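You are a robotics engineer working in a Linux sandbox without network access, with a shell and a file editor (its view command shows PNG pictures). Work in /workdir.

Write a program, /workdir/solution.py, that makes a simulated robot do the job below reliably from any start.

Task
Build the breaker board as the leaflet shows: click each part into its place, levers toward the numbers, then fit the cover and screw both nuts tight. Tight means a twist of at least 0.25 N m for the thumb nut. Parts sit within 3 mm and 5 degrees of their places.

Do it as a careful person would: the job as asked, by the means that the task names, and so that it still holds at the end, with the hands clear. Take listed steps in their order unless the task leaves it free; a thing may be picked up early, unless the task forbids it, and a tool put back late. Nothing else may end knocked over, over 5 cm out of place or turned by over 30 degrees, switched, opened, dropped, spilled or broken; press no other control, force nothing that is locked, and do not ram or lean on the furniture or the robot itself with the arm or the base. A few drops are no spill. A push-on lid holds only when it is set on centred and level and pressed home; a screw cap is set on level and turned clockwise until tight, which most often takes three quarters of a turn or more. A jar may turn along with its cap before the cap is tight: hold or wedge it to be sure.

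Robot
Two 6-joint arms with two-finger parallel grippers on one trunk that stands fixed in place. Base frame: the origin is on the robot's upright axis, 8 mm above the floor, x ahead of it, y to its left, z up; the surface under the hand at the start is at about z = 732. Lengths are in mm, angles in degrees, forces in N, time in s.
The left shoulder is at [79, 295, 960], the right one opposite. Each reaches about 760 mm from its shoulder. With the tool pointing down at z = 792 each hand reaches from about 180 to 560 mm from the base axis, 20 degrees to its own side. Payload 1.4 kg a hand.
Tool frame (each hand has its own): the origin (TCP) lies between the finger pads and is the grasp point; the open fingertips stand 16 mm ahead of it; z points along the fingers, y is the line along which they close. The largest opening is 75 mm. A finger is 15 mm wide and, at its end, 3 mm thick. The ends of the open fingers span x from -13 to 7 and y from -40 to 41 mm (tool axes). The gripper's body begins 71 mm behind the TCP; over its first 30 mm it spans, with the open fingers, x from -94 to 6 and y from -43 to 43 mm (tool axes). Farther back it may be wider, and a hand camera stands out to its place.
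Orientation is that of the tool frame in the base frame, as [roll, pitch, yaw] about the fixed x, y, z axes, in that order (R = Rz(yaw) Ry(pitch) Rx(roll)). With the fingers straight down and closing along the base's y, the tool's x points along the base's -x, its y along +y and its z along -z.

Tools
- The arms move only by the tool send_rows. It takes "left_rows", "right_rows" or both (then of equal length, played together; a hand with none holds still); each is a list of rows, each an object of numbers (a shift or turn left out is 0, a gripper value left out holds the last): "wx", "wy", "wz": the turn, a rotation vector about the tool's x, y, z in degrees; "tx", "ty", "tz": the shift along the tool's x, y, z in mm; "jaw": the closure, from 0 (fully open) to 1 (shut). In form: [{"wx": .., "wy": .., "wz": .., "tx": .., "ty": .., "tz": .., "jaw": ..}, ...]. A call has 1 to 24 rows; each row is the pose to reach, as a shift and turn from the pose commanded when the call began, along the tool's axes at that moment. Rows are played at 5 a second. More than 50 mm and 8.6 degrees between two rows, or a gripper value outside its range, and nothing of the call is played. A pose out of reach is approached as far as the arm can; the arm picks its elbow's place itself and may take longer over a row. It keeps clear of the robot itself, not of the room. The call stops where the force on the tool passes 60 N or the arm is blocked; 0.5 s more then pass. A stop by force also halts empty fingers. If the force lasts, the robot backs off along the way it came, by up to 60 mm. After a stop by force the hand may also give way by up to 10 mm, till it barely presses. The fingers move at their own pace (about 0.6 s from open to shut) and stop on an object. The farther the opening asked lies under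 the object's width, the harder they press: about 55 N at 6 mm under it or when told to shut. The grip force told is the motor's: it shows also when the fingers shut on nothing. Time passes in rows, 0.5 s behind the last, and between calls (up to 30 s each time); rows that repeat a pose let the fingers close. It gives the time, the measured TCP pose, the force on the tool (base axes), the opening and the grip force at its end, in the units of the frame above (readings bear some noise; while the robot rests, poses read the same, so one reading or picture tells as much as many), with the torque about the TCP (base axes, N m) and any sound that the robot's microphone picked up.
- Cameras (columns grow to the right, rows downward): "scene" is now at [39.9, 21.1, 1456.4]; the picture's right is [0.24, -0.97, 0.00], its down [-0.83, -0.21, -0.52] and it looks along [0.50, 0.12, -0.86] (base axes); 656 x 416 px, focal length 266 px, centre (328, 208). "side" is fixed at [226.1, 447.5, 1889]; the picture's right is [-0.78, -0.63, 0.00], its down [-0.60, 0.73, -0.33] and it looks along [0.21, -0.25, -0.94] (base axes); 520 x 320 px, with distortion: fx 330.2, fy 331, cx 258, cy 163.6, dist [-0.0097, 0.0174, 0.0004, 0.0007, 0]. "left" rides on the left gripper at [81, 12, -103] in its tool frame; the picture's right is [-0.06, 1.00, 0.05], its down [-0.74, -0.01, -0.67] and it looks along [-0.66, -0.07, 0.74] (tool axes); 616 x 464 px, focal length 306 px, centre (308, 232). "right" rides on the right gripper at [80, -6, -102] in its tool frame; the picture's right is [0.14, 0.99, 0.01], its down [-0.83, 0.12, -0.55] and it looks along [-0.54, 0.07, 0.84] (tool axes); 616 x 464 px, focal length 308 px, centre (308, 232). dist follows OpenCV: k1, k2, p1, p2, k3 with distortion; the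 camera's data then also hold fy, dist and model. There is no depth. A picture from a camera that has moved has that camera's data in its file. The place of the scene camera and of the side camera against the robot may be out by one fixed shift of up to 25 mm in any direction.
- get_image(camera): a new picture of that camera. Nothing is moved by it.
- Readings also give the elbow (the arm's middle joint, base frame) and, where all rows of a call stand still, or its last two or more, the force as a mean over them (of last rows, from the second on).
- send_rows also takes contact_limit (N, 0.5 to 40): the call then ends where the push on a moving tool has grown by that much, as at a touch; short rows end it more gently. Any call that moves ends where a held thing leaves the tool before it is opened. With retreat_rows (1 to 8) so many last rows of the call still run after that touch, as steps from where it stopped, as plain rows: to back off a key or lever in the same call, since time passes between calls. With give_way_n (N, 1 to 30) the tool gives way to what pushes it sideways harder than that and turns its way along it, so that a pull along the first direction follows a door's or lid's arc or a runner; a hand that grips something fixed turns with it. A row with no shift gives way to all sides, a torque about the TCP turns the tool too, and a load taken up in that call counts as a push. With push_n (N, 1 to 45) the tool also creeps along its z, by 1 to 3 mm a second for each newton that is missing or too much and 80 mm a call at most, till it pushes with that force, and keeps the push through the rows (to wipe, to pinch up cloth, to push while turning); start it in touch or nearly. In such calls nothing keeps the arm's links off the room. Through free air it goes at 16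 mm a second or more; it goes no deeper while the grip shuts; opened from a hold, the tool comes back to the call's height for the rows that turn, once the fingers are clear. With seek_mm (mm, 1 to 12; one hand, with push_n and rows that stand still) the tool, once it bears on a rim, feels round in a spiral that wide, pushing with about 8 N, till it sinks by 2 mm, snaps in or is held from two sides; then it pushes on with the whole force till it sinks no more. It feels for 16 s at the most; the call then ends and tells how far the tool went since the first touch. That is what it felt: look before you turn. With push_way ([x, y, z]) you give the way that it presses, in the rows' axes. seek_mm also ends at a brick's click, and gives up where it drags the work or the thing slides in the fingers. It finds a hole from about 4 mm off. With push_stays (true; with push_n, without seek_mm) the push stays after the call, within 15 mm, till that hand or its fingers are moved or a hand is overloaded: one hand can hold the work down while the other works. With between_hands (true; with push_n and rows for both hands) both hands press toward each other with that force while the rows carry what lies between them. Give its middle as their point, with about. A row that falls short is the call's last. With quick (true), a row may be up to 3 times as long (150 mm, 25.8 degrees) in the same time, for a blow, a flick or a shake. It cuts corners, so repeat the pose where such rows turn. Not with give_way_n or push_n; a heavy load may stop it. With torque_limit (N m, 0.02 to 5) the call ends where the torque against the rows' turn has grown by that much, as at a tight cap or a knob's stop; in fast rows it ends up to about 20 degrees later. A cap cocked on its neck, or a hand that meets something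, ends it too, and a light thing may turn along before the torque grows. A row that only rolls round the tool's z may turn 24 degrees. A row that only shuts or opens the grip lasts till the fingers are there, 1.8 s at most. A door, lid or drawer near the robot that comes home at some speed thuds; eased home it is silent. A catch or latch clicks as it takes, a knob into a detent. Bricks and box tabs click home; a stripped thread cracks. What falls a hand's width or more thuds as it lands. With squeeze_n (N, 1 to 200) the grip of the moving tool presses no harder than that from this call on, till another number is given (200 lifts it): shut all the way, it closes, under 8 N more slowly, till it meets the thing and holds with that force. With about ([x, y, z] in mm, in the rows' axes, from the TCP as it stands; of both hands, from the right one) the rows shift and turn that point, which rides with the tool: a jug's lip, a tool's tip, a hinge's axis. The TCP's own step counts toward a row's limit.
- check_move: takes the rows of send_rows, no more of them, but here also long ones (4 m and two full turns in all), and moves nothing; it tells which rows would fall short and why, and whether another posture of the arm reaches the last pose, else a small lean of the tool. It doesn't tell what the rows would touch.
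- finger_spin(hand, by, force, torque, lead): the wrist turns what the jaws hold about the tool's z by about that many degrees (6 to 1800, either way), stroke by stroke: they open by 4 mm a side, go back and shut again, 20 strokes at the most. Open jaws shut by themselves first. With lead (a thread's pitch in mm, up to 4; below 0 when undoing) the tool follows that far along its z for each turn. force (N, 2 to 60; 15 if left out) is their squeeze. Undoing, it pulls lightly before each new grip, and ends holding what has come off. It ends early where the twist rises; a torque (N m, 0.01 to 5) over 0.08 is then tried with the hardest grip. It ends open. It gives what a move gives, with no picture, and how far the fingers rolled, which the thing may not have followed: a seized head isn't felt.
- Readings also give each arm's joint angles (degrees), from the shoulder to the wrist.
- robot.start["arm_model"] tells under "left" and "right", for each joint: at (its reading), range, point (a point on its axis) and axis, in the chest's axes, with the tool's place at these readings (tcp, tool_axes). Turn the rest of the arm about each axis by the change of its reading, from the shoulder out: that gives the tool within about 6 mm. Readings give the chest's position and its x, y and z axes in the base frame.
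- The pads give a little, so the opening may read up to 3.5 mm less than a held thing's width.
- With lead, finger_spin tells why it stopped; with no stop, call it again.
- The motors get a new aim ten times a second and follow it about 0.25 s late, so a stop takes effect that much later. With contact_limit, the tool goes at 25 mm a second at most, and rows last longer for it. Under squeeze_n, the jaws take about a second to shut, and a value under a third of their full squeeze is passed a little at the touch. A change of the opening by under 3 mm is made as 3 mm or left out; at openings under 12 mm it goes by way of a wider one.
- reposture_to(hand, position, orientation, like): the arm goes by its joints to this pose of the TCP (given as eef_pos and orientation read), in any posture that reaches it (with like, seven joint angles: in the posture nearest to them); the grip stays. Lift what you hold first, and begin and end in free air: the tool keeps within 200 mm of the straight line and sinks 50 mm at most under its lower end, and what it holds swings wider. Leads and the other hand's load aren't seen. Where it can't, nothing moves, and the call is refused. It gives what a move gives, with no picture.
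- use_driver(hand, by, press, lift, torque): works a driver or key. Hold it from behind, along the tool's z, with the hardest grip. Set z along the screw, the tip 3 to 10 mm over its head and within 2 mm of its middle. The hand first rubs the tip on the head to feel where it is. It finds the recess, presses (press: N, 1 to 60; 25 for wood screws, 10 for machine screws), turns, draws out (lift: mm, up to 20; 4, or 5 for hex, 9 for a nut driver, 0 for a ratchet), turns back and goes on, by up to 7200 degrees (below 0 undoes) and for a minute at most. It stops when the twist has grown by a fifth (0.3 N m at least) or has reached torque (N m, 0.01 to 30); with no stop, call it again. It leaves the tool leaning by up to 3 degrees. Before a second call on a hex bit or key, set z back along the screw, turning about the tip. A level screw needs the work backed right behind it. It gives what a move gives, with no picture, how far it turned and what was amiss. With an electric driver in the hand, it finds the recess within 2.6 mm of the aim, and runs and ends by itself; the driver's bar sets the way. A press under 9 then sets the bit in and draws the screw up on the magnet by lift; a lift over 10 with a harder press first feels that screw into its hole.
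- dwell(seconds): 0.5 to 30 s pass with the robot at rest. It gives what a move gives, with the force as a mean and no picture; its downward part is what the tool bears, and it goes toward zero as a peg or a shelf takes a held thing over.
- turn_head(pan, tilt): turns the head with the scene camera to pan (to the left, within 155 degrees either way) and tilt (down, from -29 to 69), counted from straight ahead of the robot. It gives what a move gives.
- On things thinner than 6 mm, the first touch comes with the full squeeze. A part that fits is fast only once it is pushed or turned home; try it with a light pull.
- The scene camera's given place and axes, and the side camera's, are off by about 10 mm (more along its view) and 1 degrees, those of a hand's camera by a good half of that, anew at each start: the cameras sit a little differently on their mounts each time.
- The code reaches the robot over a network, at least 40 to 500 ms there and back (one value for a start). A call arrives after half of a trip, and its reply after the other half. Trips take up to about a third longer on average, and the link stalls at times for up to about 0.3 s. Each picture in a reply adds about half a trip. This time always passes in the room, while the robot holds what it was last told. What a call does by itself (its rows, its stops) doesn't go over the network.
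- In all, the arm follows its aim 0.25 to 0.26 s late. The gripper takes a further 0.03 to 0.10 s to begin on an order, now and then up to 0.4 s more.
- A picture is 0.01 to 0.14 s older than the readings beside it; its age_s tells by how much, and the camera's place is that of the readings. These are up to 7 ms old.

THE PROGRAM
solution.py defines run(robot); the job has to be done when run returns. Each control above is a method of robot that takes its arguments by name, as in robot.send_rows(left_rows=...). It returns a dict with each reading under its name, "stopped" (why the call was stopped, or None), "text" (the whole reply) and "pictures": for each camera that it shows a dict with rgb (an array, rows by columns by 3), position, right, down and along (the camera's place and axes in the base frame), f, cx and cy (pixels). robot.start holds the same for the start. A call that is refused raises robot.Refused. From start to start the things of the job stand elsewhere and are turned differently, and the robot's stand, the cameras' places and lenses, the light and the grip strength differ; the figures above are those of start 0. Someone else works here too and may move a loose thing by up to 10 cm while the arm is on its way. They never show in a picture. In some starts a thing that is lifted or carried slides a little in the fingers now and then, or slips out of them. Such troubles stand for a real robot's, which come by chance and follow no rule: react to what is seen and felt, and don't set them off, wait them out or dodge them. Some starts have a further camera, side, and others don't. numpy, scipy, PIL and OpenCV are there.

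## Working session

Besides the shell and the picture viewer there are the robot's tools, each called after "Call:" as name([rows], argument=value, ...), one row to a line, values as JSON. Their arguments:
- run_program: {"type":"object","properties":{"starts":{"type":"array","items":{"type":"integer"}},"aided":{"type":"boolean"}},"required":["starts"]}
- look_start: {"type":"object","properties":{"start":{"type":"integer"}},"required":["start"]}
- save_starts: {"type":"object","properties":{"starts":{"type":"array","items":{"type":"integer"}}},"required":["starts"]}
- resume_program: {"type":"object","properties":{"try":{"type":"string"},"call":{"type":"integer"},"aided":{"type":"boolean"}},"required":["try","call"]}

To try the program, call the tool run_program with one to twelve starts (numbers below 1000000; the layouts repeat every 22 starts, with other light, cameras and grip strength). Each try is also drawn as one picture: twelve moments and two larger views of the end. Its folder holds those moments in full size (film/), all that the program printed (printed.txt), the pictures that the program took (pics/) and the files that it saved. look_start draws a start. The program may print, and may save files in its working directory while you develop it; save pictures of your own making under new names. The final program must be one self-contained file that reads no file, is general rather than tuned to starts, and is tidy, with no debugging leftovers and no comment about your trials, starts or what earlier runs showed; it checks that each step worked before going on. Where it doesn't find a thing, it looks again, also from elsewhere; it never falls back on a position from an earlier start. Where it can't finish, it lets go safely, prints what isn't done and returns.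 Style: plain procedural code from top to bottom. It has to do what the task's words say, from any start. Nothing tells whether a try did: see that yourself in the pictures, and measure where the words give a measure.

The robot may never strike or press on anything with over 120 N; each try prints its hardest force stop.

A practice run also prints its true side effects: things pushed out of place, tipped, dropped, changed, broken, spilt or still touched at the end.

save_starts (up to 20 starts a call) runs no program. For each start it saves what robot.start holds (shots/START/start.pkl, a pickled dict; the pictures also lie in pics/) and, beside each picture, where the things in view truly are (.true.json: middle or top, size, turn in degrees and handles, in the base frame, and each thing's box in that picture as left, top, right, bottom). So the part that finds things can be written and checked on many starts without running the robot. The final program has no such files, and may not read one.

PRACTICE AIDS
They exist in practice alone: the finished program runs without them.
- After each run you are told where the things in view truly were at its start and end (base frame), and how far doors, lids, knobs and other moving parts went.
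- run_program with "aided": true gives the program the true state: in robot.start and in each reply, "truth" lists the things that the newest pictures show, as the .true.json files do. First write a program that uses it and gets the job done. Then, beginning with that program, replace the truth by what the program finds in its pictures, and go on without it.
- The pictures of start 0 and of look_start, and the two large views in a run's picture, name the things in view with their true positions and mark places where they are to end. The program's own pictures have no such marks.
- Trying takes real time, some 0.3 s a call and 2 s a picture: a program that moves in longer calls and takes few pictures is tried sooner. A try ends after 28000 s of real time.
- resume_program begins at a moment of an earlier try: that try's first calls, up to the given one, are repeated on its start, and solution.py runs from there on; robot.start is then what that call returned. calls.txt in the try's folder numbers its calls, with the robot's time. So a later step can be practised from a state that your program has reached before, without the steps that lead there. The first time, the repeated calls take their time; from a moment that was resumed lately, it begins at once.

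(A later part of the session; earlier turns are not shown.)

```bash
cd /workdir && cat src/78_survey.py src/80_job.py src/90_begin.py src/25_parts.py; cat dev/full.py dev/hooks.py dev/res.sh
```

```text
# ---------------------------------------------------------------- keeping track of the table

KIT = ('plate', 'main switch', 'earth leakage unit', 'surge arrester', 'geyser breaker', 'plug breaker', 'plug breaker',
       'stove breaker', 'neutral bar', 'earth bar', 'cover', 'light breaker', 'light breaker', 'blanking module', 'nut', 'nut')
ROUNDS = ((0, ((300, 100, 380), (560, 100, 490), (640, 60, 380), (440, 280, 380),
               (740, 330, 380), (640, 400, 510), (580, 570, 380), (280, 470, 380))),
          (-30, ((220, 120, 350), (450, 0, 350), (700, 130, 350), (540, 330, 350),
                 (700, 560, 350), (420, 620, 350), (300, 340, 350), (160, 520, 350))))


def view_of(hand, place, distance=370.0, aside=0.0):
    """Takes a picture that looks down on a place of the table, past the hand's fingers; from farther off where it must."""
    mount = S.arms[hand].mount.value
    turns, tilts, extras = (grid.ravel() for grid in np.meshgrid(np.arange(-60, 61, 15), np.arange(-25, 41, 5), np.arange(-90, 181, 30)))
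    tools = rot(2, bearing(place - SHOULDER[hand][:2]) + turns) @ rot(1, 180 - tilts)
    rays = tools[:, :3, :3] @ mount[:3, :3] @ unit(np.array([0, -0.3, 1]))
    tools[:, :3, 3] = np.r_[place, table_z()] - rays * (distance + extras[:, None]) - tools[:, :3, :3] @ mount[:3, 3]
    costs = posture_cost(hand, tools) + np.abs(tilts) / 8 + np.abs(turns - aside) / 15 + np.abs(extras) / 30
    costs[(tools[:, 2, 3] < table_z() + CARRY_HEIGHT + 20) | (tools[:, 0, 3] > 580)] = np.inf
    if np.isfinite(costs.min()):
        travel(hand, tools[costs.argmin()], 75)
    return take_view(hand)


def lost_things():
    return [thing for thing in S.things if thing.parent is None]


def board_shape():
    """The plate and all that is fitted to it as one shape."""
    solids = list(S.plate.shape.solids)
    for part in fitted_parts():
        place = np.r_[np.repeat(part.place.value[:3, 3] / S.scale, 2), 0]
        solids += [(paint, *(numbers + place)) for paint, *numbers in part.shape.solids]
    return make_shape(solids, 5.0)


def search(views, least=1.0, leaning=False):
    postures, bare = {hand: arm.q for hand, arm in S.arms.items()}, S.plate.shape
    for view in S.first_views:
        view.fits[:] = [(thing, fit) for thing, fit in view.fits if thing not in lost_things()]
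    for thing in lost_things():
        if thing is S.plate:
            S.shapes['plate'] = S.plate.shape = board_shape()
        found = discover(views, thing, least, leaning)
        S.shapes['plate'] = S.plate.shape = bare
        if found and S.ground is None:
            solve_afresh(S.first_views)
        for view in views:
            view.maps.clear()
    for hand, q in postures.items():
        note_travel(S.arms[hand], q)


def survey(aside, places):
    """Pictures of the whole table, each hand taking its own side, a little differently each time."""
    views = []
    for hand in HANDS:
        for x, y, distance in places + S.random.uniform(-15, 15, np.shape(places)):
            views.append(view_of(hand, np.array([x, y * SIDE[hand]]), distance, aside * SIDE[hand]))
            learn_mount(views[-1])
            review(views[-1])
    if S.ground is None:
        S.first_views += [Record(hand=view.hand, q=view.q, fits=view.fits) for view in views]
    return views


def review(view):
    """Follows the things in a picture, and gives up the places of small loose ones that plainly aren't there."""
    for thing, T in sorted(things_in_sight(view), key=lambda item: size(item[1][:3, 3]) + 400 * (item[0].kind == 'nut')):
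        if size(T[:3, 3]) < 520 and not track(view, thing) and thing.parent == 'table' and thing.kind not in LARGE:
            if well_in_sight(view, thing) and getattr(match_thing(view, thing), 'match', 1) < 0.4:
                thing.parent = None
    view.maps.clear()


def find_all(near=()):
    """Looks for the things whose places aren't known: near these places first, then all over the table."""
    views = []
    for place in near:
        for distance, aside in ((370, 0), (320, 45), (320, -45)):
            if lost_things():
                views.append(view_of(HANDS[int(place[1] < 0)], place[:2], distance, aside))
                review(views[-1])
                search(views[-1:], 1.12)
    search(views, 1.12, leaning=True)
    search(views)
    for aside, places in ROUNDS:
        if lost_things():
            views += survey(aside, places)
            search(views, 1.1)
    for least, leaning in ((1.0, False), (1.0, True), (0.9, False)):
        search(views, least, leaning)
    log('FOUND', [t.kind for t in lost_things()])  #DEV
    if lost_things():
        raise Setback("can't find the " + ', the '.join(thing.kind for thing in lost_things()))
    return True


def free_hands():
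    """Takes the empty hands off everything, then sets down what a hand still holds."""
    for hand, arm in S.arms.items():
        thing = load_of(hand)
        if thing and arm.gap < 4:
            leave(thing, pose_of(thing), 50, 90)
            S.doubted.append(thing)
        if not load_of(hand):
            let_go(hand, arm.gap)
            if load_of(OTHER[hand]) and size(tool_of('left')[:3, 3] - tool_of('right')[:3, 3]) < 120:
                glide(hand, tool_of(hand) @ shift(0, 0, -50), 10)
        glide(hand, raised(hand, tool_of(hand)))
        realign(hand)
    for hand in HANDS:
        if load_of(hand):
            put_down(hand, spot_for(hand, load_of(hand)))


def recover():
    free_hands()
    near = [middle_of(thing) for thing in S.doubted if thing.parent == 'table']
    while S.doubted:
        S.doubted.pop().parent = None
    find_all(near)
# ---------------------------------------------------------------- the job


def carry_out(plan):
    """Makes the planned move; tells whether it ends with the thing in a hand."""
    log('PLAN', describe(plan))  #DEV
    if np.isinf(plan.cost):
        raise Setback(f'no hand can get at the {plan.thing.kind}')
    if plan.grip is None:
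        rake(plan.hand, plan.thing, plan.hold, plan.tip, plan.way)
    elif plan.thing.kind == 'cover' and plan.spot is not None:
        draw(plan.thing, {plan.hand: plan.grip}, plan.spot)
    else:
        pick(plan.hand, plan.thing, plan.grip)
        if plan.spot is not None:
            put_down(plan.hand, plan.spot)
            plan.thing.tried = 0.0
    return plan.thing.parent in HANDS


def bring_plate():
    """Clears a thing out of the plate's lane, or draws the plate once the lane is clear; tells whether it is there."""
    checkpoint('plate')  #DEV
    drag, S.station = S.drag, S.drag.path[-1]
    if size((pose_of(S.plate) - S.station)[:2, 3]) < 25:
        S.lane = np.zeros(GRID, np.uint8)
        return True
    drag.path = slide_path(S.plate, pose_of(S.plate), S.station)
    S.lane = lane_of(drag)
    crossed = things_in(S.lane)
    log('DRAG', S.station[:3, 3], drag.cost, [t.kind for t in crossed])  #DEV
    for thing in sorted(crossed, key=lambda thing: grip_costs(thing, pose_of(thing), obstacles(thing)).min()):
        plan = plan_next(thing, seats_of(thing.kind), direct=False)
        if np.isfinite(plan.cost):
            return carry_out(plan)
    draw(S.plate, drag.grips, S.station)
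    return False


def part_at(kind, x):
    return next((part for part in fitted_parts() if part.kind == kind and abs(part.place.value[0, 3] - x * S.scale) < 9), None)


def steps_left():
    return [step for step in STEPS if not getattr(part_at(*step), 'fast', False)]


def advance():
    """Does the next thing that brings a part to its place; tells whether it is there. Either nut may go first."""
    checkpoint(*steps_left()[:1])  #DEV
    for part in fitted_parts():
        if not part.fast:
            return tighten(part)
    if not steps_left():
        return True
    S.station, (kind, x) = pose_of(S.plate), steps_left()[0]
    seats = [seat for step in (steps_left() if kind == 'nut' else [(kind, x)]) for seat in seats_of(*step)]
    loose = [thing for thing in known_things() if thing.kind == kind and thing.parent is not S.plate]
    plan = min((plan_next(thing, seats) for thing in loose), key=lambda plan: plan.cost)
    if not carry_out(plan):
        return False
    thing = plan.thing
    if grips_of(thing).uses[thing.grip] == 'pass':
        pass_over(thing.parent, seats)
    seat = min(seats, key=lambda seat: fit_costs(thing, [seat])[HANDS.index(thing.parent), thing.grip])
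    (thread_on if kind == 'nut' else click_in)(thing.parent, seat)
    return kind != 'nut'


def persist(step, *arguments):
    """Repeats a step till it tells that it is done, and sets things right after each setback."""
    setbacks, upset = 0, False
    for _ in range(25):
        try:
            if upset:
                recover()
            upset = False
            if step(*arguments):
                return
        except (Setback, S.robot.Refused) as setback:
            log('SETBACK', setback)  #DEV
            setbacks, upset = setbacks + 1, True
            if setbacks > D.most: raise  #DEV
            if setbacks > 9:
                raise
    raise Setback('a step is getting nowhere')
def begin(robot):
    vars(S).clear()
    S.robot, S.random, S.shapes, S.snapped = robot, np.random.default_rng(1), make_shapes(), False
    S.doubt, S.unknowns, S.things, S.arms, S.scale = np.zeros((0, 0)), [], [], {}, 1.0
    S.doubted, S.first_views, S.ground, S.grips, S.pairs, S.lane = [], [], None, {}, None, np.zeros(GRID, np.uint8)
    S.turns = np.array([pose(axes=axes) for axes in Rotation.from_quat(S.random.normal(size=(6000, 4))).as_matrix()])
    S.size, S.table = add_unknown(np.array([1.0]), [0.05]), add_unknown(np.array([738.0]), [10.0])
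    for hand in HANDS:
        start = read_pose(robot.start, hand)
        S.arms[hand] = Record(aim=start, q=inverse(hand, start), sag=np.zeros(6), casts=[], drift=add_unknown(np.eye(4), DRIFT),
                              bend=add_unknown(np.zeros(10), [1.0, 1.2, 1.5, 2.0, 2.0, 2.5, 0.15, 0.2, 0.5, 0.5]),
                              mount=add_unknown(inv(start) @ told_pose(robot.start['pictures'][hand]), [3.5, 3.5, 8.0, 0.5, 0.5, 0.5]))
    note_reply(robot.start)
    for hand in HANDS:
        learn_mount(take_view(hand, robot.start['pictures'][hand]))
    for kind in KIT:
        add_thing(kind)
    S.plate = S.things[KIT.index('plate')]


def build():
    """Works through the leaflet; a part that has come off again is fitted anew."""
    persist(find_all)
    against_truth(S.robot.start.get('truth'))  #DEV
    learn_ground()
    S.drag = plan_drag()
    persist(bring_plate)
    for _ in range(2 * len(STEPS)):
        if steps_left():
            persist(advance)


def run(robot):
    robot = Spy(robot)  #DEV
    begin(robot)
    try:
        build()
    except (Setback, robot.Refused) as setback:
        print(f'Giving up: {setback}.')
    except Exception: log(traceback.format_exc()); print('CRASH'); return  #DEV
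    print(f'Not done: {", ".join(kind for kind, _ in steps_left())}.' if steps_left() else 'The board is built.')
    for _ in range(3):
        with suppress(Setback, robot.Refused):
            free_hands()
            for hand in HANDS:
                park(hand)
            return
# ---------------------------------------------------------------- the kit, at its usual size

RAIL_Y, PLATE_TOP, STUD_X, SOCKET_X, SOCKET_Y, COVER_TOP = -12.0, 7.8, 136.0, 60.0, 50.0, 49.7
NOSE_TOP, BAR_TOP, STUD_TOP, NUT_TOP = 64.3, 27.9, 70.4, 15.0
NUT_WIDTH, THREAD, PITCH = 23.4, 6.0, 0.9
MODULES = {'main switch': ('red', 18.7), 'earth leakage unit': ('yellow', 18.7), 'surge arrester': ('purple', 8.8),
           'stove breaker': ('orange', 8.8), 'geyser breaker': ('green', 8.8), 'plug breaker': ('blue', 8.8),
           'light breaker': ('white', 8.8), 'blanking module': ('black', 8.8)}
BARS = {'neutral bar': 'blue', 'earth bar': 'green'}
STEPS = (('neutral bar', -SOCKET_X), ('earth bar', SOCKET_X), ('main switch', -100), ('earth leakage unit', -60),
         ('surge arrester', -30), ('stove breaker', -10), ('geyser breaker', 10), ('plug breaker', 30), ('plug breaker', 50),
         ('light breaker', 70), ('light breaker', 90), ('blanking module', 110), ('cover', 0), ('nut', -STUD_X), ('nut', STUD_X))


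def seats_of(kind, only=None):
    """The poses on the plate that count as the place of a kind of part."""
    y = 0 if kind == 'cover' else SOCKET_Y if kind in BARS else RAIL_Y
    step = 30 if kind == 'nut' else 180 if kind in BARS or kind == 'blanking module' else 360
    return [pose(np.multiply((x, y, PLATE_TOP + COVER_TOP * (kind == 'nut')), S.scale)) @ rot(2, angle)
            for name, x in STEPS if name == kind and only in (None, x) for angle in range(0, 360, step)]


def plate_solids():
    top = PLATE_TOP - 0.2
    solids = [('slate', -150, 150, -75, 75, 2, top, 0), ('white', -120.2, 120.2, -65.6, -54.4, top, top + 0.1, 0),
              ('steel', -126.2, 126.2, RAIL_Y - 17.4, RAIL_Y + 17.4, top, 15.2, 1.6)]
    for k in (-1, 1):
        solids += [('black', x - 0.5, x + 0.5, RAIL_Y + 22 * k, RAIL_Y + 38 * k, top, 18.7, 0)
                   for x in (-120, -80, *range(-40, 121, 20))]
        solids += [('black', -140, 140, 67.9 * k, 71.2 * k, top, 9.5, 0), ('black', -140, 140, 67.8 * k, 68.4 * k, 9.5, 13.4, 0)]
        solids += [('steel', k * STUD_X - r, k * STUD_X + r, RAIL_Y - r, RAIL_Y + r, low, high, ROUND)
                   for r, low, high in ((5.5, top, 54.6), (2.9, 54.6, STUD_TOP))]
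        x, y = k * SOCKET_X, SOCKET_Y
        for j in (-1, 1):
            for out, low, high in ((0, top, 11.1), (2.25, 11.1, 13.4)):
                solids += [('black', x - 35.5 - out, x + 35.5 + out, y + j * (6.45 + out), y + j * 9.3, low, high, 0),
                           ('black', x + j * (35.5 + out), x + j * 38.3, y - 9.3, y + 9.3, low, high, 0)]
    return solids


def module_solids(paint, w):
    solids = [('grey', -w, w, -40, 40, 6.2, 44, 0), ('grey', -w, w, -40, -18, 0, 6.2, 0), ('grey', -w, w, 18, 40, 0, 6.2, 0),
              (paint, -w - 0.15, w + 0.15, -22.5, 22.5, 44, NOSE_TOP, 3.4)]
    if paint != 'black':
        solids += [('black' if paint == 'white' else paint, 3.3 - w, w - 3.3, -13.8, -8.1, NOSE_TOP, 73, 1),
                   ('black', 2 - w, w - 2, -15, -3, NOSE_TOP, NOSE_TOP + 0.1, 0),
                   ('white', 0.5 - w, w - 0.5, 6.8, 15.3, NOSE_TOP, NOSE_TOP + 0.1, 0)]
    return solids


def cover_solids():
    top, under, near, far = COVER_TOP, COVER_TOP - 2.7, RAIL_Y - 23.6, RAIL_Y + 23.6
    solids = [('white', -150, 150, far, 75, under, top, 0), ('white', -150, 150, -75, near, under, top, 0),
              ('white', -44, 44, 30.5, 43.2, top, 68, 1.5)]
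    for k in (-1, 1):
        solids += [('white', 120.9 * k, 150 * k, near, far, under, top, 0), ('white', -150, 150, 72 * k, 75 * k, 0, under, 0),
                   ('white', 147 * k, 150 * k, -72, 72, 0, under, 0),
                   ('black', k * STUD_X - 3.7, k * STUD_X + 3.7, RAIL_Y - 3.7, RAIL_Y + 3.7, top, top + 0.1, ROUND)]
    for paint, first, last in (('red', 1, 2), ('yellow', 3, 4), ('purple', 5, 5), ('orange', 6, 6), ('green', 7, 7),
                               ('blue', 8, 8), ('blue', 9, 9), ('black', 12, 12)):
        solids.append((paint, 20 * first - 139.2, 20 * last - 120.8, -44.2, -40, top, top + 0.1, 0))
    return solids


def make_shapes():
    shapes = {kind: make_shape(module_solids(*look)) for kind, look in MODULES.items()}
    for kind, paint in BARS.items():
        shapes[kind] = make_shape([(paint, -35, 35, -5.7, 5.7, 0, 19.8, 0), ('brass', -32.1, 32.1, -3.6, 3.6, 19.8, BAR_TOP, 0)]
                                  + [('steel', x - 2.6, x + 2.6, -2.6, 2.6, 28.5, 28.6, ROUND) for x in range(-25, 26, 10)], 2.5)
    shapes['plate'], shapes['cover'] = make_shape(plate_solids(), 5.0), make_shape(cover_solids(), 4.0)
    shapes['nut'] = make_shape([(paint, -r, r, -r, r, low, high, ROUND) for paint, r, low, high in (
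        ('brass', 13.2, 4, 13.4), ('brass top', 11.6, 14.8, 14.9), ('hole', 3.3, 14.9, NUT_TOP), ('brass', 8, 0, 4))])
    return shapes


def finger_shape(gap):
    """The open fingers' outline as the hand's own camera sees it."""
    lines = (((7, 2.9, 16), (7, 7.7, -10.9), (0, 1, 0), 10), ((7, 7.7, -10.9), (7, 15.6, -30), (0, 1, 0), 14),
             ((7, 0.05, 16), (-5.8, 0.05, 16), (0, -1, 1), 4), ((-5.8, 0.05, 16), (-36.8, 1.35, -20), (0, -1, 0), 16),
             ((7, 0.05, 16), (7, 2.9, 16), (0, 0, 1), 3))
    rows = []
    for mirror in ([1, 1, 1], [1, -1, 1]):
        for a, b, out, count in lines:
            a, b = ((np.array(end) + [0, gap / 2, 0]) * mirror for end in (a, b))
            rows += [np.r_[a + (b - a) * (i + 1) / (count + 1), unit(b - a), 0, 0, 0, np.multiply(out, mirror), 0, 0]
                     for i in range(count)]
    return Record(edges=np.array(rows), low=None, paint=[PAINTS.index('black'), 0])


def gripper_hulls(gap):
    """Convex pieces that cover the fingers and the gripper's body."""
    tip = [(x, y, z) for z, back, thick in ((16, -6, 3), (-11, -30, 8)) for x in (back, 7) for y in (0, thick)]
    middle = [(x, y, z) for z, back, thick in ((-11, -30, 8), (-37, -64, 19)) for x in (back, 7) for y in (0, thick)]
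    root = [(x, y, z) for z, back, thick in ((-37, -64, 19), (-46, -96, 26), (-70, -96, 30)) for x in (back, 8) for y in (-1, thick)]
    return [(np.array(piece) + [0, gap / 2, 0]) * [1, k, 1] for piece in (tip, middle, root) for k in (-1, 1)] + [
        corners((-96, -50, -90), (9, 50, -53))]


D.most=3
import pickle, time, traceback
np.set_printoptions(precision=2, suppress=True, linewidth=200)
KIND={'breaker board back plate':'plate','breaker board cover':'cover','thumb nut':'nut'}
D=Record(t0=time.time(),f=None,calls=[],pics=0,n=0,most=3)
def kind_of(name): return KIND.get(name,name.replace(' circuit',''))
def log(*a):
    if D.f is None: D.f=open('log.txt','w')
    print('[%d %.0f/%.0f]'%(D.n,getattr(S,'reply',{}).get('clock',0),time.time()-D.t0),*a,file=D.f,flush=True)
def truth_pose(t):
    k=kind_of(t['name']);sh=S.shapes[k]
    T=rot(2,t['yaw'])@(np.eye(4) if t['tilt']<45 else rot(0,90) if 'bar' in k else rot(2,180)@rot(1,-90))
    T[:3,3]=t['centre']-T[:3,:3]@sh.middle*S.scale;T[2,3]-=carry(T,sh.box*S.scale)[:,2].min();return T
def note_fit(view,thing,fit,found):
    if fit is None: log('    fit',D.pics,thing.kind,None);return
    log('    fit',D.pics,thing.kind,'OK' if found else 'no','m%.2f n%d s%.1f'%(fit.match,fit.count,fit.strain),np.round(twist(inv(seen_from(view,thing)[0])@fit.T),1))
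    with open('fits.pkl','ab') as f: pickle.dump((D.pics,thing.kind,found,fit.edges.pixel.astype('f4'),fit.weight.astype('f2')),f)
class Spy:
    def __init__(s,r): s.r=r;s.start=r.start;s.Refused=r.Refused
    def __getattr__(s,name):
        def call(**k):
            r=getattr(s.r,name)(**k);D.n+=1
            if name=='get_image':
                D.pics+=1;D.truth=r.get('truth');p=r['pictures'][k['camera']]
                rec=dict(pic=D.pics,data={a:b for a,b in p.items() if a!='rgb'},truth=D.truth)
                cv2.imwrite('p%04d.jpg'%D.pics,p['rgb'][...,::-1],[cv2.IMWRITE_JPEG_QUALITY,97,cv2.IMWRITE_JPEG_SAMPLING_FACTOR,cv2.IMWRITE_JPEG_SAMPLING_FACTOR_444])
                with open('p%04d.pkl'%D.pics,'wb') as f: pickle.dump((k['camera'],rec,{a:b for a,b in vars(S).items() if a not in('robot','shapes','reply','grips','first_views','turns','ground','lane','pairs','drag')}),f)
            else:
                with open('calls.pkl','ab') as f: pickle.dump(dict(n=D.n,name=name,args=k,reply={a:b for a,b in r.items() if a not in('pictures','truth')},aim={h:S.arms[h].aim for h in HANDS}),f)
            return r
        return call
def from_truth():
    for t in S.robot.start['truth']:
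        thing=[x for x in lost_things() if x.kind==kind_of(t['name'])][0];T=truth_pose(t);assign(thing,'table',T,level_doubt(thing,T,1.5,1.5,.3))
def the(kind,i=0): return [t for t in S.things if t.kind==kind][i]
def brief(r):
    import re
    return ' | '.join(l for l in r['text'].split('\n') if l.strip() and not re.match(r'(clock|left_|right_|chest|head|truth)',l))[:700]


def goto(h,T,gap=None):
    return play({h:lead(h,swing(S.arms[h].q,joints_for(h,T)))},None if gap is None else {h:gap})
def st(h,tag):
    a=S.arms[h];T=tool_of(h);log(tag,'tip',np.round(carry(T,np.array([0,0,16.]))-[0,0,table_z()],1),'lag',np.round(inverse(h,a.aim)-a.q,2),'F',a.force,S.reply[h+'_torque'],'gap',a.gap,S.reply['stopped'])
def calib():
    for h in HANDS:
        s=SIDE[h]
        for p,yaw,tilt,gap in(([330,330*s,980],10*s,0,75),([330,200*s,960],-35*s,0,50),([430,250*s,900],-25*s,10,75)):
            goto(h,tool_down(p,yaw,tilt),gap);v=take_view(h);f=learn_mount(v);log('mount',f.match,twist(S.arms[h].mount.value));look(h,(),4)
        log(h,S.arms[h].bend.value,S.scale,table_z())
        goto(h,tool_down([300,350*s,950],0,0))
def checkpoint(*a):
    log('CHECKPOINT',*a);pickle.dump((D.n,D.pics,{k:v for k,v in vars(S).items() if k not in('robot','reply','first_views')}),open('cp%d.pkl'%D.n,'wb'))
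def resume(robot,fn):
    D.n,D.pics,st=pickle.load(open(fn,'rb'));vars(S).update(st);S.robot=Spy(robot);S.shapes=make_shapes();S.grips={};S.pairs=None
    for t in S.things: t.shape=S.shapes[t.kind];t.tried=0.;t.fast=getattr(t,'fast',t.kind!='nut')
def note_guess(view,thing,f):
    if f.worth>.5: log('    guess',D.pics,thing.kind,'w%.2f m%.2f p%.2f sh%.2f n%d'%(f.worth,f.match,f.paint,f.shown,f.count))
def against_truth(truth):
    if not truth: return
    bad=[];es=[]
    for t in truth:
        k=kind_of(t['name']);T=shift(0,0,table_z())@truth_pose(t);c=[x for x in known_things() if x.kind==k]
        if not c: bad.append(k+' lost');continue
        m=min(c,key=lambda x:size(middle_of(x)-t['centre']));d=size(middle_of(m)[:2]-t['centre'][:2]);es.append(d)
        a=0 if k=='nut' else min(size(twist(inv(T@rot(2,z))@pose_of(m))[3:]) for z in((0,180) if k in(*BARS,'blanking module') else (0,)))
        if d>30 or a>6: bad.append('%s %.0fmm %.0fdeg'%(k,d,a))
    p=[t for t in truth if 'plate' in t['name']][0]
    log('TRUTH err %.1f max %.1f scale %.3f/%.3f z %.1f/%.0f'%(np.median(es),max(es),S.scale,p['size'][0]/300,table_z(),p['foot_top_z'][0]),bad,[S.arms[h].bend.value[:3].round(1) for h in HANDS])
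def describe(p):
    t=p.thing;n=t.kind[:3]+t.kind[6:7]
    if np.isinf(p.cost): return n+':INF'
    T=pose_of(t)@(p.hold if p.grip is None else grips_of(t).tools[p.grip])
    return '%s%s%s%d:%.0f'%(n,'~' if p.grip is None else '>' if p.spot is not None else '!',p.hand[0],round(np.degrees(np.arccos(np.clip(-T[2,2],-1,1)))),p.cost)+(' q%s at%s to%s'%(inverse(p.hand,T).astype(int),middle_of(t)[:2].astype(int),p.way.round() if p.grip is None else p.spot is not None and p.spot[:2,3].astype(int)) if D.long else '')
D.long=True
def offset(seat,thing):
    T=inv(pose_of(S.plate))@pose_of(thing);return np.r_[(T-seat)[:3,3],seat[:3,:3]@twist(inv(seat)@T)[3:]]
#!/bin/bash
# res.sh rundir call [extra python]: builds a solution that resumes the whole job from that checkpoint (D.until = steps left to stop at)
cat > /tmp/res.py <<P
D.most=4
def begin(robot): resume(robot.r,'/workdir/runs/$1/cp$2.pkl');note_reply(robot.start)
def build():
    if S.lane.any() or size((pose_of(S.plate)-S.drag.path[-1])[:2,3])>25 and not fitted_parts(): persist(bring_plate)
    while len(steps_left())>D.until: persist(advance)
D.until=0
$3
P
python3 dev/build.py /tmp/res.py
```

```bash
cd /workdir && ls runs | tail -8; cat dev/sm.py; for r in runs/029*; do echo == $r; grep -E "press|EASED|SEATED|SETBACK|DOWN" $r/log.txt | cut -c1-130 | head -90; done | head -190
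```

```text
026_start7
027_start29
027_start32
028_start32
029_start44
029_start53
029_start54
029_start59
import sys,glob,re
# compact story of a run
for d in sorted(glob.glob('/workdir/runs/%s*'%sys.argv[1])):
    out=[];t=''
    L=open(d+'/log.txt').read().split('\n')
    for l in L:
        m=re.match(r'\[(\d+) (\d+)/(\d+)\]\s+(\S+)(.*)',l)
        if not m:
            if re.match(r'\w+(Error|Exception)',l): out.append(l[:150])
            continue
        n,k,r=m[1],m[4],m[5].strip();t=m[2]+'/'+m[3]
        if k=='TRUTH': out.append('%ss '%m[2]+r[:r.rfind('[array')])
        elif k=='PLAN': out.append('%s@%s'%(r.split(' q[')[0],n))
        elif k=='ABOVE': out.append('a')
        elif k=='DOWN': out[-1]+='.'
        elif k=='SETBACK': out.append('<<%s @%s>>'%(r,n))
        elif k=='CUT': out.append('CUT(%s)'%r[:70]) if 'torque' not in r and 'twist' not in r else out.append('tq')
        elif k=='TIGHT': out.append('T:'+' '.join(r.split()[:2]))
        elif k=='SEATED': out.append('ok')
    print('==',d[14:],t,' '.join(out))
== runs/029_start44
== runs/029_start53
[49 113/169] SETBACK can't find the nut
[106 228/276] SETBACK can't find the nut
[163 354/410] SETBACK can't find the nut
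== runs/029_start54
[162 337/374] SETBACK the neutral bar isn't where it was
[227 448/488]   DOWN neutral bar left 0 [-0.24  0.26  1.54 -0.06  0.2  -0.1 ]
[229 451/492]   press 13 [-3.5  4.2 16.6] True
[230 453/494]   SEATED neutral bar left [-0.67 -0.12  1.86  0.02  0.15 -0.09] True
[322 629/693]   DOWN earth bar left 0 [-0.2  -0.05  1.   -0.5  -0.27 -0.33]
[324 633/698]   press 13 [-3.9  5.1 15.6] False
[325 634/700]   press 20 [-1.1  3.8 21.8] False
[326 635/702]   press 27 [-2.9  4.1 29.4] False
[327 637/705]   press 34 [ 0.1  1.2 33.3] False
[328 638/707]   press 41 [-1.3  3.2 39.4] False
[329 640/710]   press 46 [-1.   2.1 44.2] True
[330 642/714]   SEATED earth bar left [-0.76  0.77  1.38  0.27 -0.33 -0.44] True
[424 802/873]   DOWN main switch left 2.5 [-0.68 -0.05  2.91  0.02  4.78  0.07]
[426 806/877]   press 13 [-5.4  6.1 15. ] False
[427 808/879]   press 20 [-2.9  3.3 21.5] False
[428 809/881]   press 27 [-4.   4.6 27.3] False
[429 812/885] EASED
[432 816/890]   press 13 [-3.3  4.  15.2] False
[433 817/891]   press 20 [-2.6  3.8 22.6] False
[434 819/893]   press 27 [ 0.1  0.  27.7] False
[435 820/895]   press 34 [ 0.5 -1.1 33.4] True
[436 822/898]   SEATED main switch left [-2.69 -1.09 -0.62 -0.13 -0.06  0.06] True
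[495 936/1010] SETBACK the earth leakage unit isn't where it was
[533 1004/1075]   DOWN earth leakage unit right 2.5 [-1.37 -0.97  9.92 -0.19  5.06 -0.24]
[536 1008/1081]   DOWN earth leakage unit right 4 [ 0.   -0.13  2.63  0.12  5.03 -0.09]
[538 1012/1086]   press 13 [ 0.2  0.7 12.6] False
[539 1013/1088]   press 20 [ 0.   0.4 20.3] False
[540 1014/1090]   press 27 [-0.4  0.3 26.9] True
[541 1016/1092]   SEATED earth leakage unit right [ 1.09 -0.38  1.99 -0.19 -0.36  0.01] True
[573 1078/1153]   DOWN surge arrester right 2.5 [-0.5   0.28  2.29  0.37  5.2  -0.07]
[575 1082/1158]   press 13 [-2.2 -0.3 15.3] False
[576 1084/1160]   press 20 [-0.7  1.  21.3] False
[577 1085/1162]   press 27 [-1.7 -0.2 28.1] False
[578 1087/1165] EASED
[581 1092/1170]   press 13 [ 0.5  0.6 14. ] False
[582 1093/1172]   press 20 [ 0.7  0.2 21.4] False
[583 1094/1174]   press 27 [-0.9  0.4 27.5] False
[584 1096/1176]   press 34 [ 2.3  2.5 33.1] True
[585 1098/1178]   SEATED surge arrester right [-2.34  1.91 -3.28 -0.01  0.17 -0.05] True
[613 1142/1222]   DOWN stove breaker right 2.5 [-1.21 -1.15 10.1   0.2   5.61 -0.12]
[616 1146/1229]   DOWN stove breaker right 4 [-0.58 -0.02  3.1  -0.32  4.93  0.16]
[618 1150/1233]   press 13 [-2.  -0.7 14. ] False
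[619 1151/1235]   press 20 [-0.3  1.2 20.9] False
[620 1152/1237]   press 27 [-2.5 -1.5 26.3] False
[621 1154/1240] EASED
[624 1159/1245]   press 13 [ 0.6  0.  14.4] False
[625 1161/1247]   press 20 [-3.6 -1.3 21.3] False
[626 1162/1248]   press 27 [-0.7 -0.8 27. ] False
[627 1163/1250]   press 34 [-2.   0.1 32.2] True
[628 1166/1253]   SEATED stove breaker right [-2.53  1.26 -2.7  -0.17  0.04 -0.13] True
[664 1230/1320]   DOWN geyser breaker right 2.5 [-0.78 -0.03  3.22  0.01  4.93 -0.09]
[666 1234/1325]   press 13 [-2.8 -1.7 12.9] False
[667 1236/1326]   press 20 [-3.3 -1.7 21.4] False
[668 1237/1328]   press 27 [-0.8 -0.8 26. ] False
[669 1239/1332] EASED
[672 1244/1337]   press 13 [-0.8  0.7 14.9] False
[673 1245/1339]   press 20 [-1.7 -0.7 20.9] False
[674 1246/1340]   press 27 [-1.1  0.1 26.4] False
[675 1248/1342]   press 34 [ 1.7  1.9 33.3] True
[676 1250/1345]   SEATED geyser breaker right [-0.91  1.2  -1.67  0.05 -0.12 -0.08] True
[710 1303/1401]   DOWN plug breaker right 2.5 [-0.87  0.34  2.93  0.07  5.28  0.18]
[712 1307/1406]   press 13 [-1.  -0.6 14.9] False
[713 1308/1408]   press 20 [-0.8 -0.1 20.7] False
[714 1310/1410]   press 27 [-2.4 -1.9 26.6] False
[715 1312/1413] EASED
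[718 1316/1419]   press 13 [-1.1 -1.8 13.9] False
[719 1318/1421]   press 20 [-3.5 -3.1 20.8] False
[720 1319/1423]   press 27 [-3.4 -1.1 27.3] True
[721 1321/1425]   SEATED plug breaker right [-1.6  -0.16 -2.33  0.07  0.9  -0.04] True
[777 1416/1526]   DOWN plug breaker right 2.5 [-1.62 -0.21 11.64 -0.48  5.04 -0.32]
[780 1419/1533]   DOWN plug breaker right 4 [-0.8  -0.07  2.58 -0.13  5.1   0.14]
[782 1423/1538]   press 13 [-0.2  0.7 14.9] False
[783 1425/1540]   press 20 [-0.5 -1.  21.8] False
[784 1426/1542]   press 27 [ 0.7  1.1 26.7] False
[785 1428/1545] EASED
[788 1433/1551]   press 13 [ 0.2 -1.5 14.7] False
[789 1434/1553]   press 20 [-0.8 -0.3 21.3] False
[790 1435/1555]   press 27 [-1.1 -1.5 26. ] False
[791 1437/1556]   press 34 [-1.   0.2 32.9] True
[792 1439/1560]   SEATED plug breaker right [-2.17  1.95 -1.43 -0.68  0.43  0.11] True
[833 1506/1633]   DOWN light breaker left 2.5 [-0.81 -0.03  2.69  0.17  5.43  0.32]
[835 1510/1638]   press 13 [-5.8  3.8 13.9] False
[836 1512/1640]   press 20 [-3.7  2.4 20.4] False
[837 1513/1642]   press 27 [-1.5  1.3 27. ] False
[838 1515/1645] EASED
[841 1520/1651]   press 13 [-2.6  3.1 14.2] False
[842 1521/1654]   press 20 [-3.3  1.9 22.2] False
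[843 1523/1656]   press 27 [-2.3  1.  26.1] False
[844 1524/1658]   press 34 [-2.4 -0.2 33. ] False
[845 1526/1660]   press 41 [-0.8 -0.3 38.2] False
== runs/029_start59
[272 421/465]   DOWN neutral bar left 0 [ 0.97  1.52  4.51  0.39 -0.17 -0.12]
[296 447/499]   DOWN neutral bar left 0 [ 0.43 -0.14 -1.18  0.14  0.18  0.08]
[298 449/502]   SEATED neutral bar left [-1.19  0.09 -1.16  0.07  0.31  0.14] True
[368 551/623]   DOWN earth bar left 0 [ 0.86 -0.33  0.64 -0.27 -0.43  0.1 ]
[370 553/628]   press 13 [-5.5  6.2 14.2] True
[371 554/630]   SEATED earth bar left [ 2.36 -1.95 -0.38 -0.62 -0.7  -0.07] True
[431 648/723] SETBACK a move was cut short
[460 692/760] SETBACK a move was cut short
[559 832/904]   DOWN main switch left 2.5 [-1.77  1.18  9.06  0.29  5.1   0.03]
[562 834/909]   DOWN main switch left 4 [-0.16 -0.11  2.07 -0.26  4.74 -0.18]
[564 837/914]   press 13 [-1.2  0.2 12.2] False
[565 838/915]   press 20 [-1.9  1.4 18.5] True
[566 840/918]   SEATED main switch left [-0.37  1.15  1.9   0.22  0.26 -0.17] True
[613 903/978] SETBACK a move was cut short
[687 999/1076]   DOWN earth leakage unit left 2.5 [-0.38  1.41  8.54  0.16  5.43  0.46]
[690 1002/1080]   DOWN earth leakage unit left 4 [-0.23  1.43  7.74  0.27  5.53  0.23]
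[693 1005/1085]   DOWN earth leakage unit left 4 [-0.43  1.6   7.95  0.3   5.66  0.06]
[696 1008/1089]   DOWN earth leakage unit left 0 [-0.1   0.29  2.13  0.23  5.23 -0.1 ]
[698 1011/1093]   SEATED earth leakage unit left [-1.37  1.2   2.25  0.33  1.03 -0.12] True
[728 1053/1136]   DOWN surge arrester right 2.5 [ 0.27  0.85 10.59  0.21  4.5  -0.05]
[731 1056/1141]   DOWN surge arrester right 4 [-2.29  2.53  9.8   0.02  5.45 -0.5 ]
[734 1058/1146]   DOWN surge arrester right 4 [-0.94  0.11  2.04  0.25  5.11  0.03]
[736 1061/1150]   press 13 [-2.6 -3.3 14.3] False
[737 1062/1151]   press 20 [-2.7 -3.3 21.2] False
[738 1063/1153]   press 27 [-2.5 -2.4 26.6] False
[739 1065/1156] EASED
[742 1068/1160]   press 13 [-4.  -3.7 14.8] False
[743 1069/1161]   press 20 [-2.6 -3.2 20.3] False
[744 1070/1162]   press 27 [-2.7 -1.4 28. ] False
[745 1071/1164]   press 34 [-1.7 -0.7 32.4] False
[746 1072/1165]   press 41 [-1.2 -0.6 37.9] False
[747 1073/1166]   press 46 [-2.8  0.5 42.9] False
[752 1080/1176] SETBACK the surge arrester didn't click
[797 1140/1241]   DOWN surge arrester right 2.5 [-0.84  0.22  1.8  -0.2   4.87 -0.06]
[799 1142/1246]   press 13 [-2.9 -4.7 14.8] False
[800 1143/1247]   press 20 [-4.7 -4.9 21.4] False
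[801 1144/1249]   press 27 [ 0.6 -2.  28. ] False
[802 1146/1252] EASED
[805 1150/1256]   press 13 [-4.4 -4.7 14.5] False
[806 1151/1257]   press 20 [-3.2 -4.4 20.5] False
[807 1152/1259]   press 27 [-2.3 -2.3 27. ] False
[808 1153/1260]   press 34 [-2.9 -1.3 31.8] False
[809 1154/1261]   press 41 [-0.7 -1.2 38.6] False
[810 1155/1262]   press 46 [-2.1 -0.9 43.3] False
[816 1163/1274]   SEATED surge arrester right [ 0.87 -1.2   2.14 -1.22  0.74  0.14] False
[855 1215/1331]   DOWN stove breaker left 2.5 [ 0.25 -0.31  2.07 -0.12  4.89  0.05]
[857 1218/1336]   press 13 [-3.   2.7 13.7] False
[858 1219/1337]   press 20 [-0.6  1.3 19.5] False
[859 1220/1339]   press 27 [-1.   0.9 26.3] False
[860 1222/1341] EASED
[863 1226/1346]   press 13 [-2.8  3.8 14.2] False
[864 1226/1348]   press 20 [-1.4  0.9 19.8] False
[865 1228/1349]   press 27 [-0.8  0.3 27.1] False
[866 1228/1351]   press 34 [-1.  -1.7 31.2] True
[867 1230/1353]   SEATED stove breaker left [ 0.1   2.73  0.06  0.1   0.3  -0.01] True
[914 1298/1428]   DOWN geyser breaker right 2.5 [-1.    0.14  2.08 -0.06  5.1   0.21]
[916 1301/1433]   press 13 [-2.8 -3.9 11.6] False
[917 1302/1434]   press 20 [-0.9 -1.8 18.1] False
[918 1303/1436]   press 27 [-0.2 -0.2 26.6] True
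[919 1304/1438]   SEATED geyser breaker right [-2.28  0.29  2.25  0.3   0.43  0.32] True
[959 1352/1494]   DOWN plug breaker right 2.5 [ 1.15  0.56 10.89 -0.13  4.46 -0.1 ]
[962 1354/1499]   DOWN plug breaker right 4 [-2.52  3.33  9.68  0.09  5.3  -0.28]
[965 1357/1505]   DOWN plug breaker right 4 [-2.3   3.34  9.8   0.19  5.35  0.03]
[968 1360/1510]   DOWN plug breaker right 0 [-2.01  3.43  9.95  0.16  5.34  0.11]
[978 1370/1525]   DOWN plug breaker right 2.5 [-1.05  0.26  2.37 -0.13  5.21 -0.  ]
[980 1372/1529]   press 13 [-1.8 -2.  12.3] False
[981 1373/1531]   press 20 [-2.1 -1.4 18.6] False
[982 1374/1532]   press 27 [-1.9 -2.3 25.9] False
[983 1376/1535] EASED
[986 1379/1539]   press 13 [-0.3 -2.2 11.9] False
[987 1380/1541]   press 20 [-3.  -1.7 20.3] False
[988 1382/1543]   press 27 [-2.3 -1.1 25.6] False
[989 1383/1544]   press 34 [ 0.1  1.3 31. ] False
[990 1384/1546]   press 41 [-3.7 -0.5 35.7] False
[991 1385/1548]   press 46 [-2.9 -0.6 39.9] False
[996 1391/1558] SETBACK the plug breaker didn't click
[1039 1444/1620]   DOWN plug breaker right 2.5 [-0.92  0.08  2.16 -0.52  5.38  0.04]
[1041 1447/1625]   press 13 [-3.6 -5.5 13.8] False
[1042 1448/1627]   press 20 [-3.6 -5.2 21.6] False
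[1043 1449/1629]   press 27 [-2.  -3.5 27.6] False
[1044 1450/1631] EASED
[1047 1454/1636]   press 13 [-2.  -3.1 13.5] False
[1048 1455/1637]   press 20 [-0.6 -1.3 20.1] False
[1049 1456/1638]   press 27 [-2.6 -1.2 27. ] True
[1050 1458/1640]   SEATED plug breaker right [-0.5   2.63 -0.65  0.25  0.29  0.34] True
[1118 1548/1741]   DOWN plug breaker right 2.5 [-0.76  0.22  2.22 -0.19  5.06  0.13]
[1120 1551/1745]   press 13 [-3.1 -2.5 11.8] False
[1121 1552/1747]   press 20 [-2.  -2.6 19.1] False
[1122 1553/1748]   press 27 [-1.8 -2.5 25.6] False
[1123 1555/1751] EASED
```

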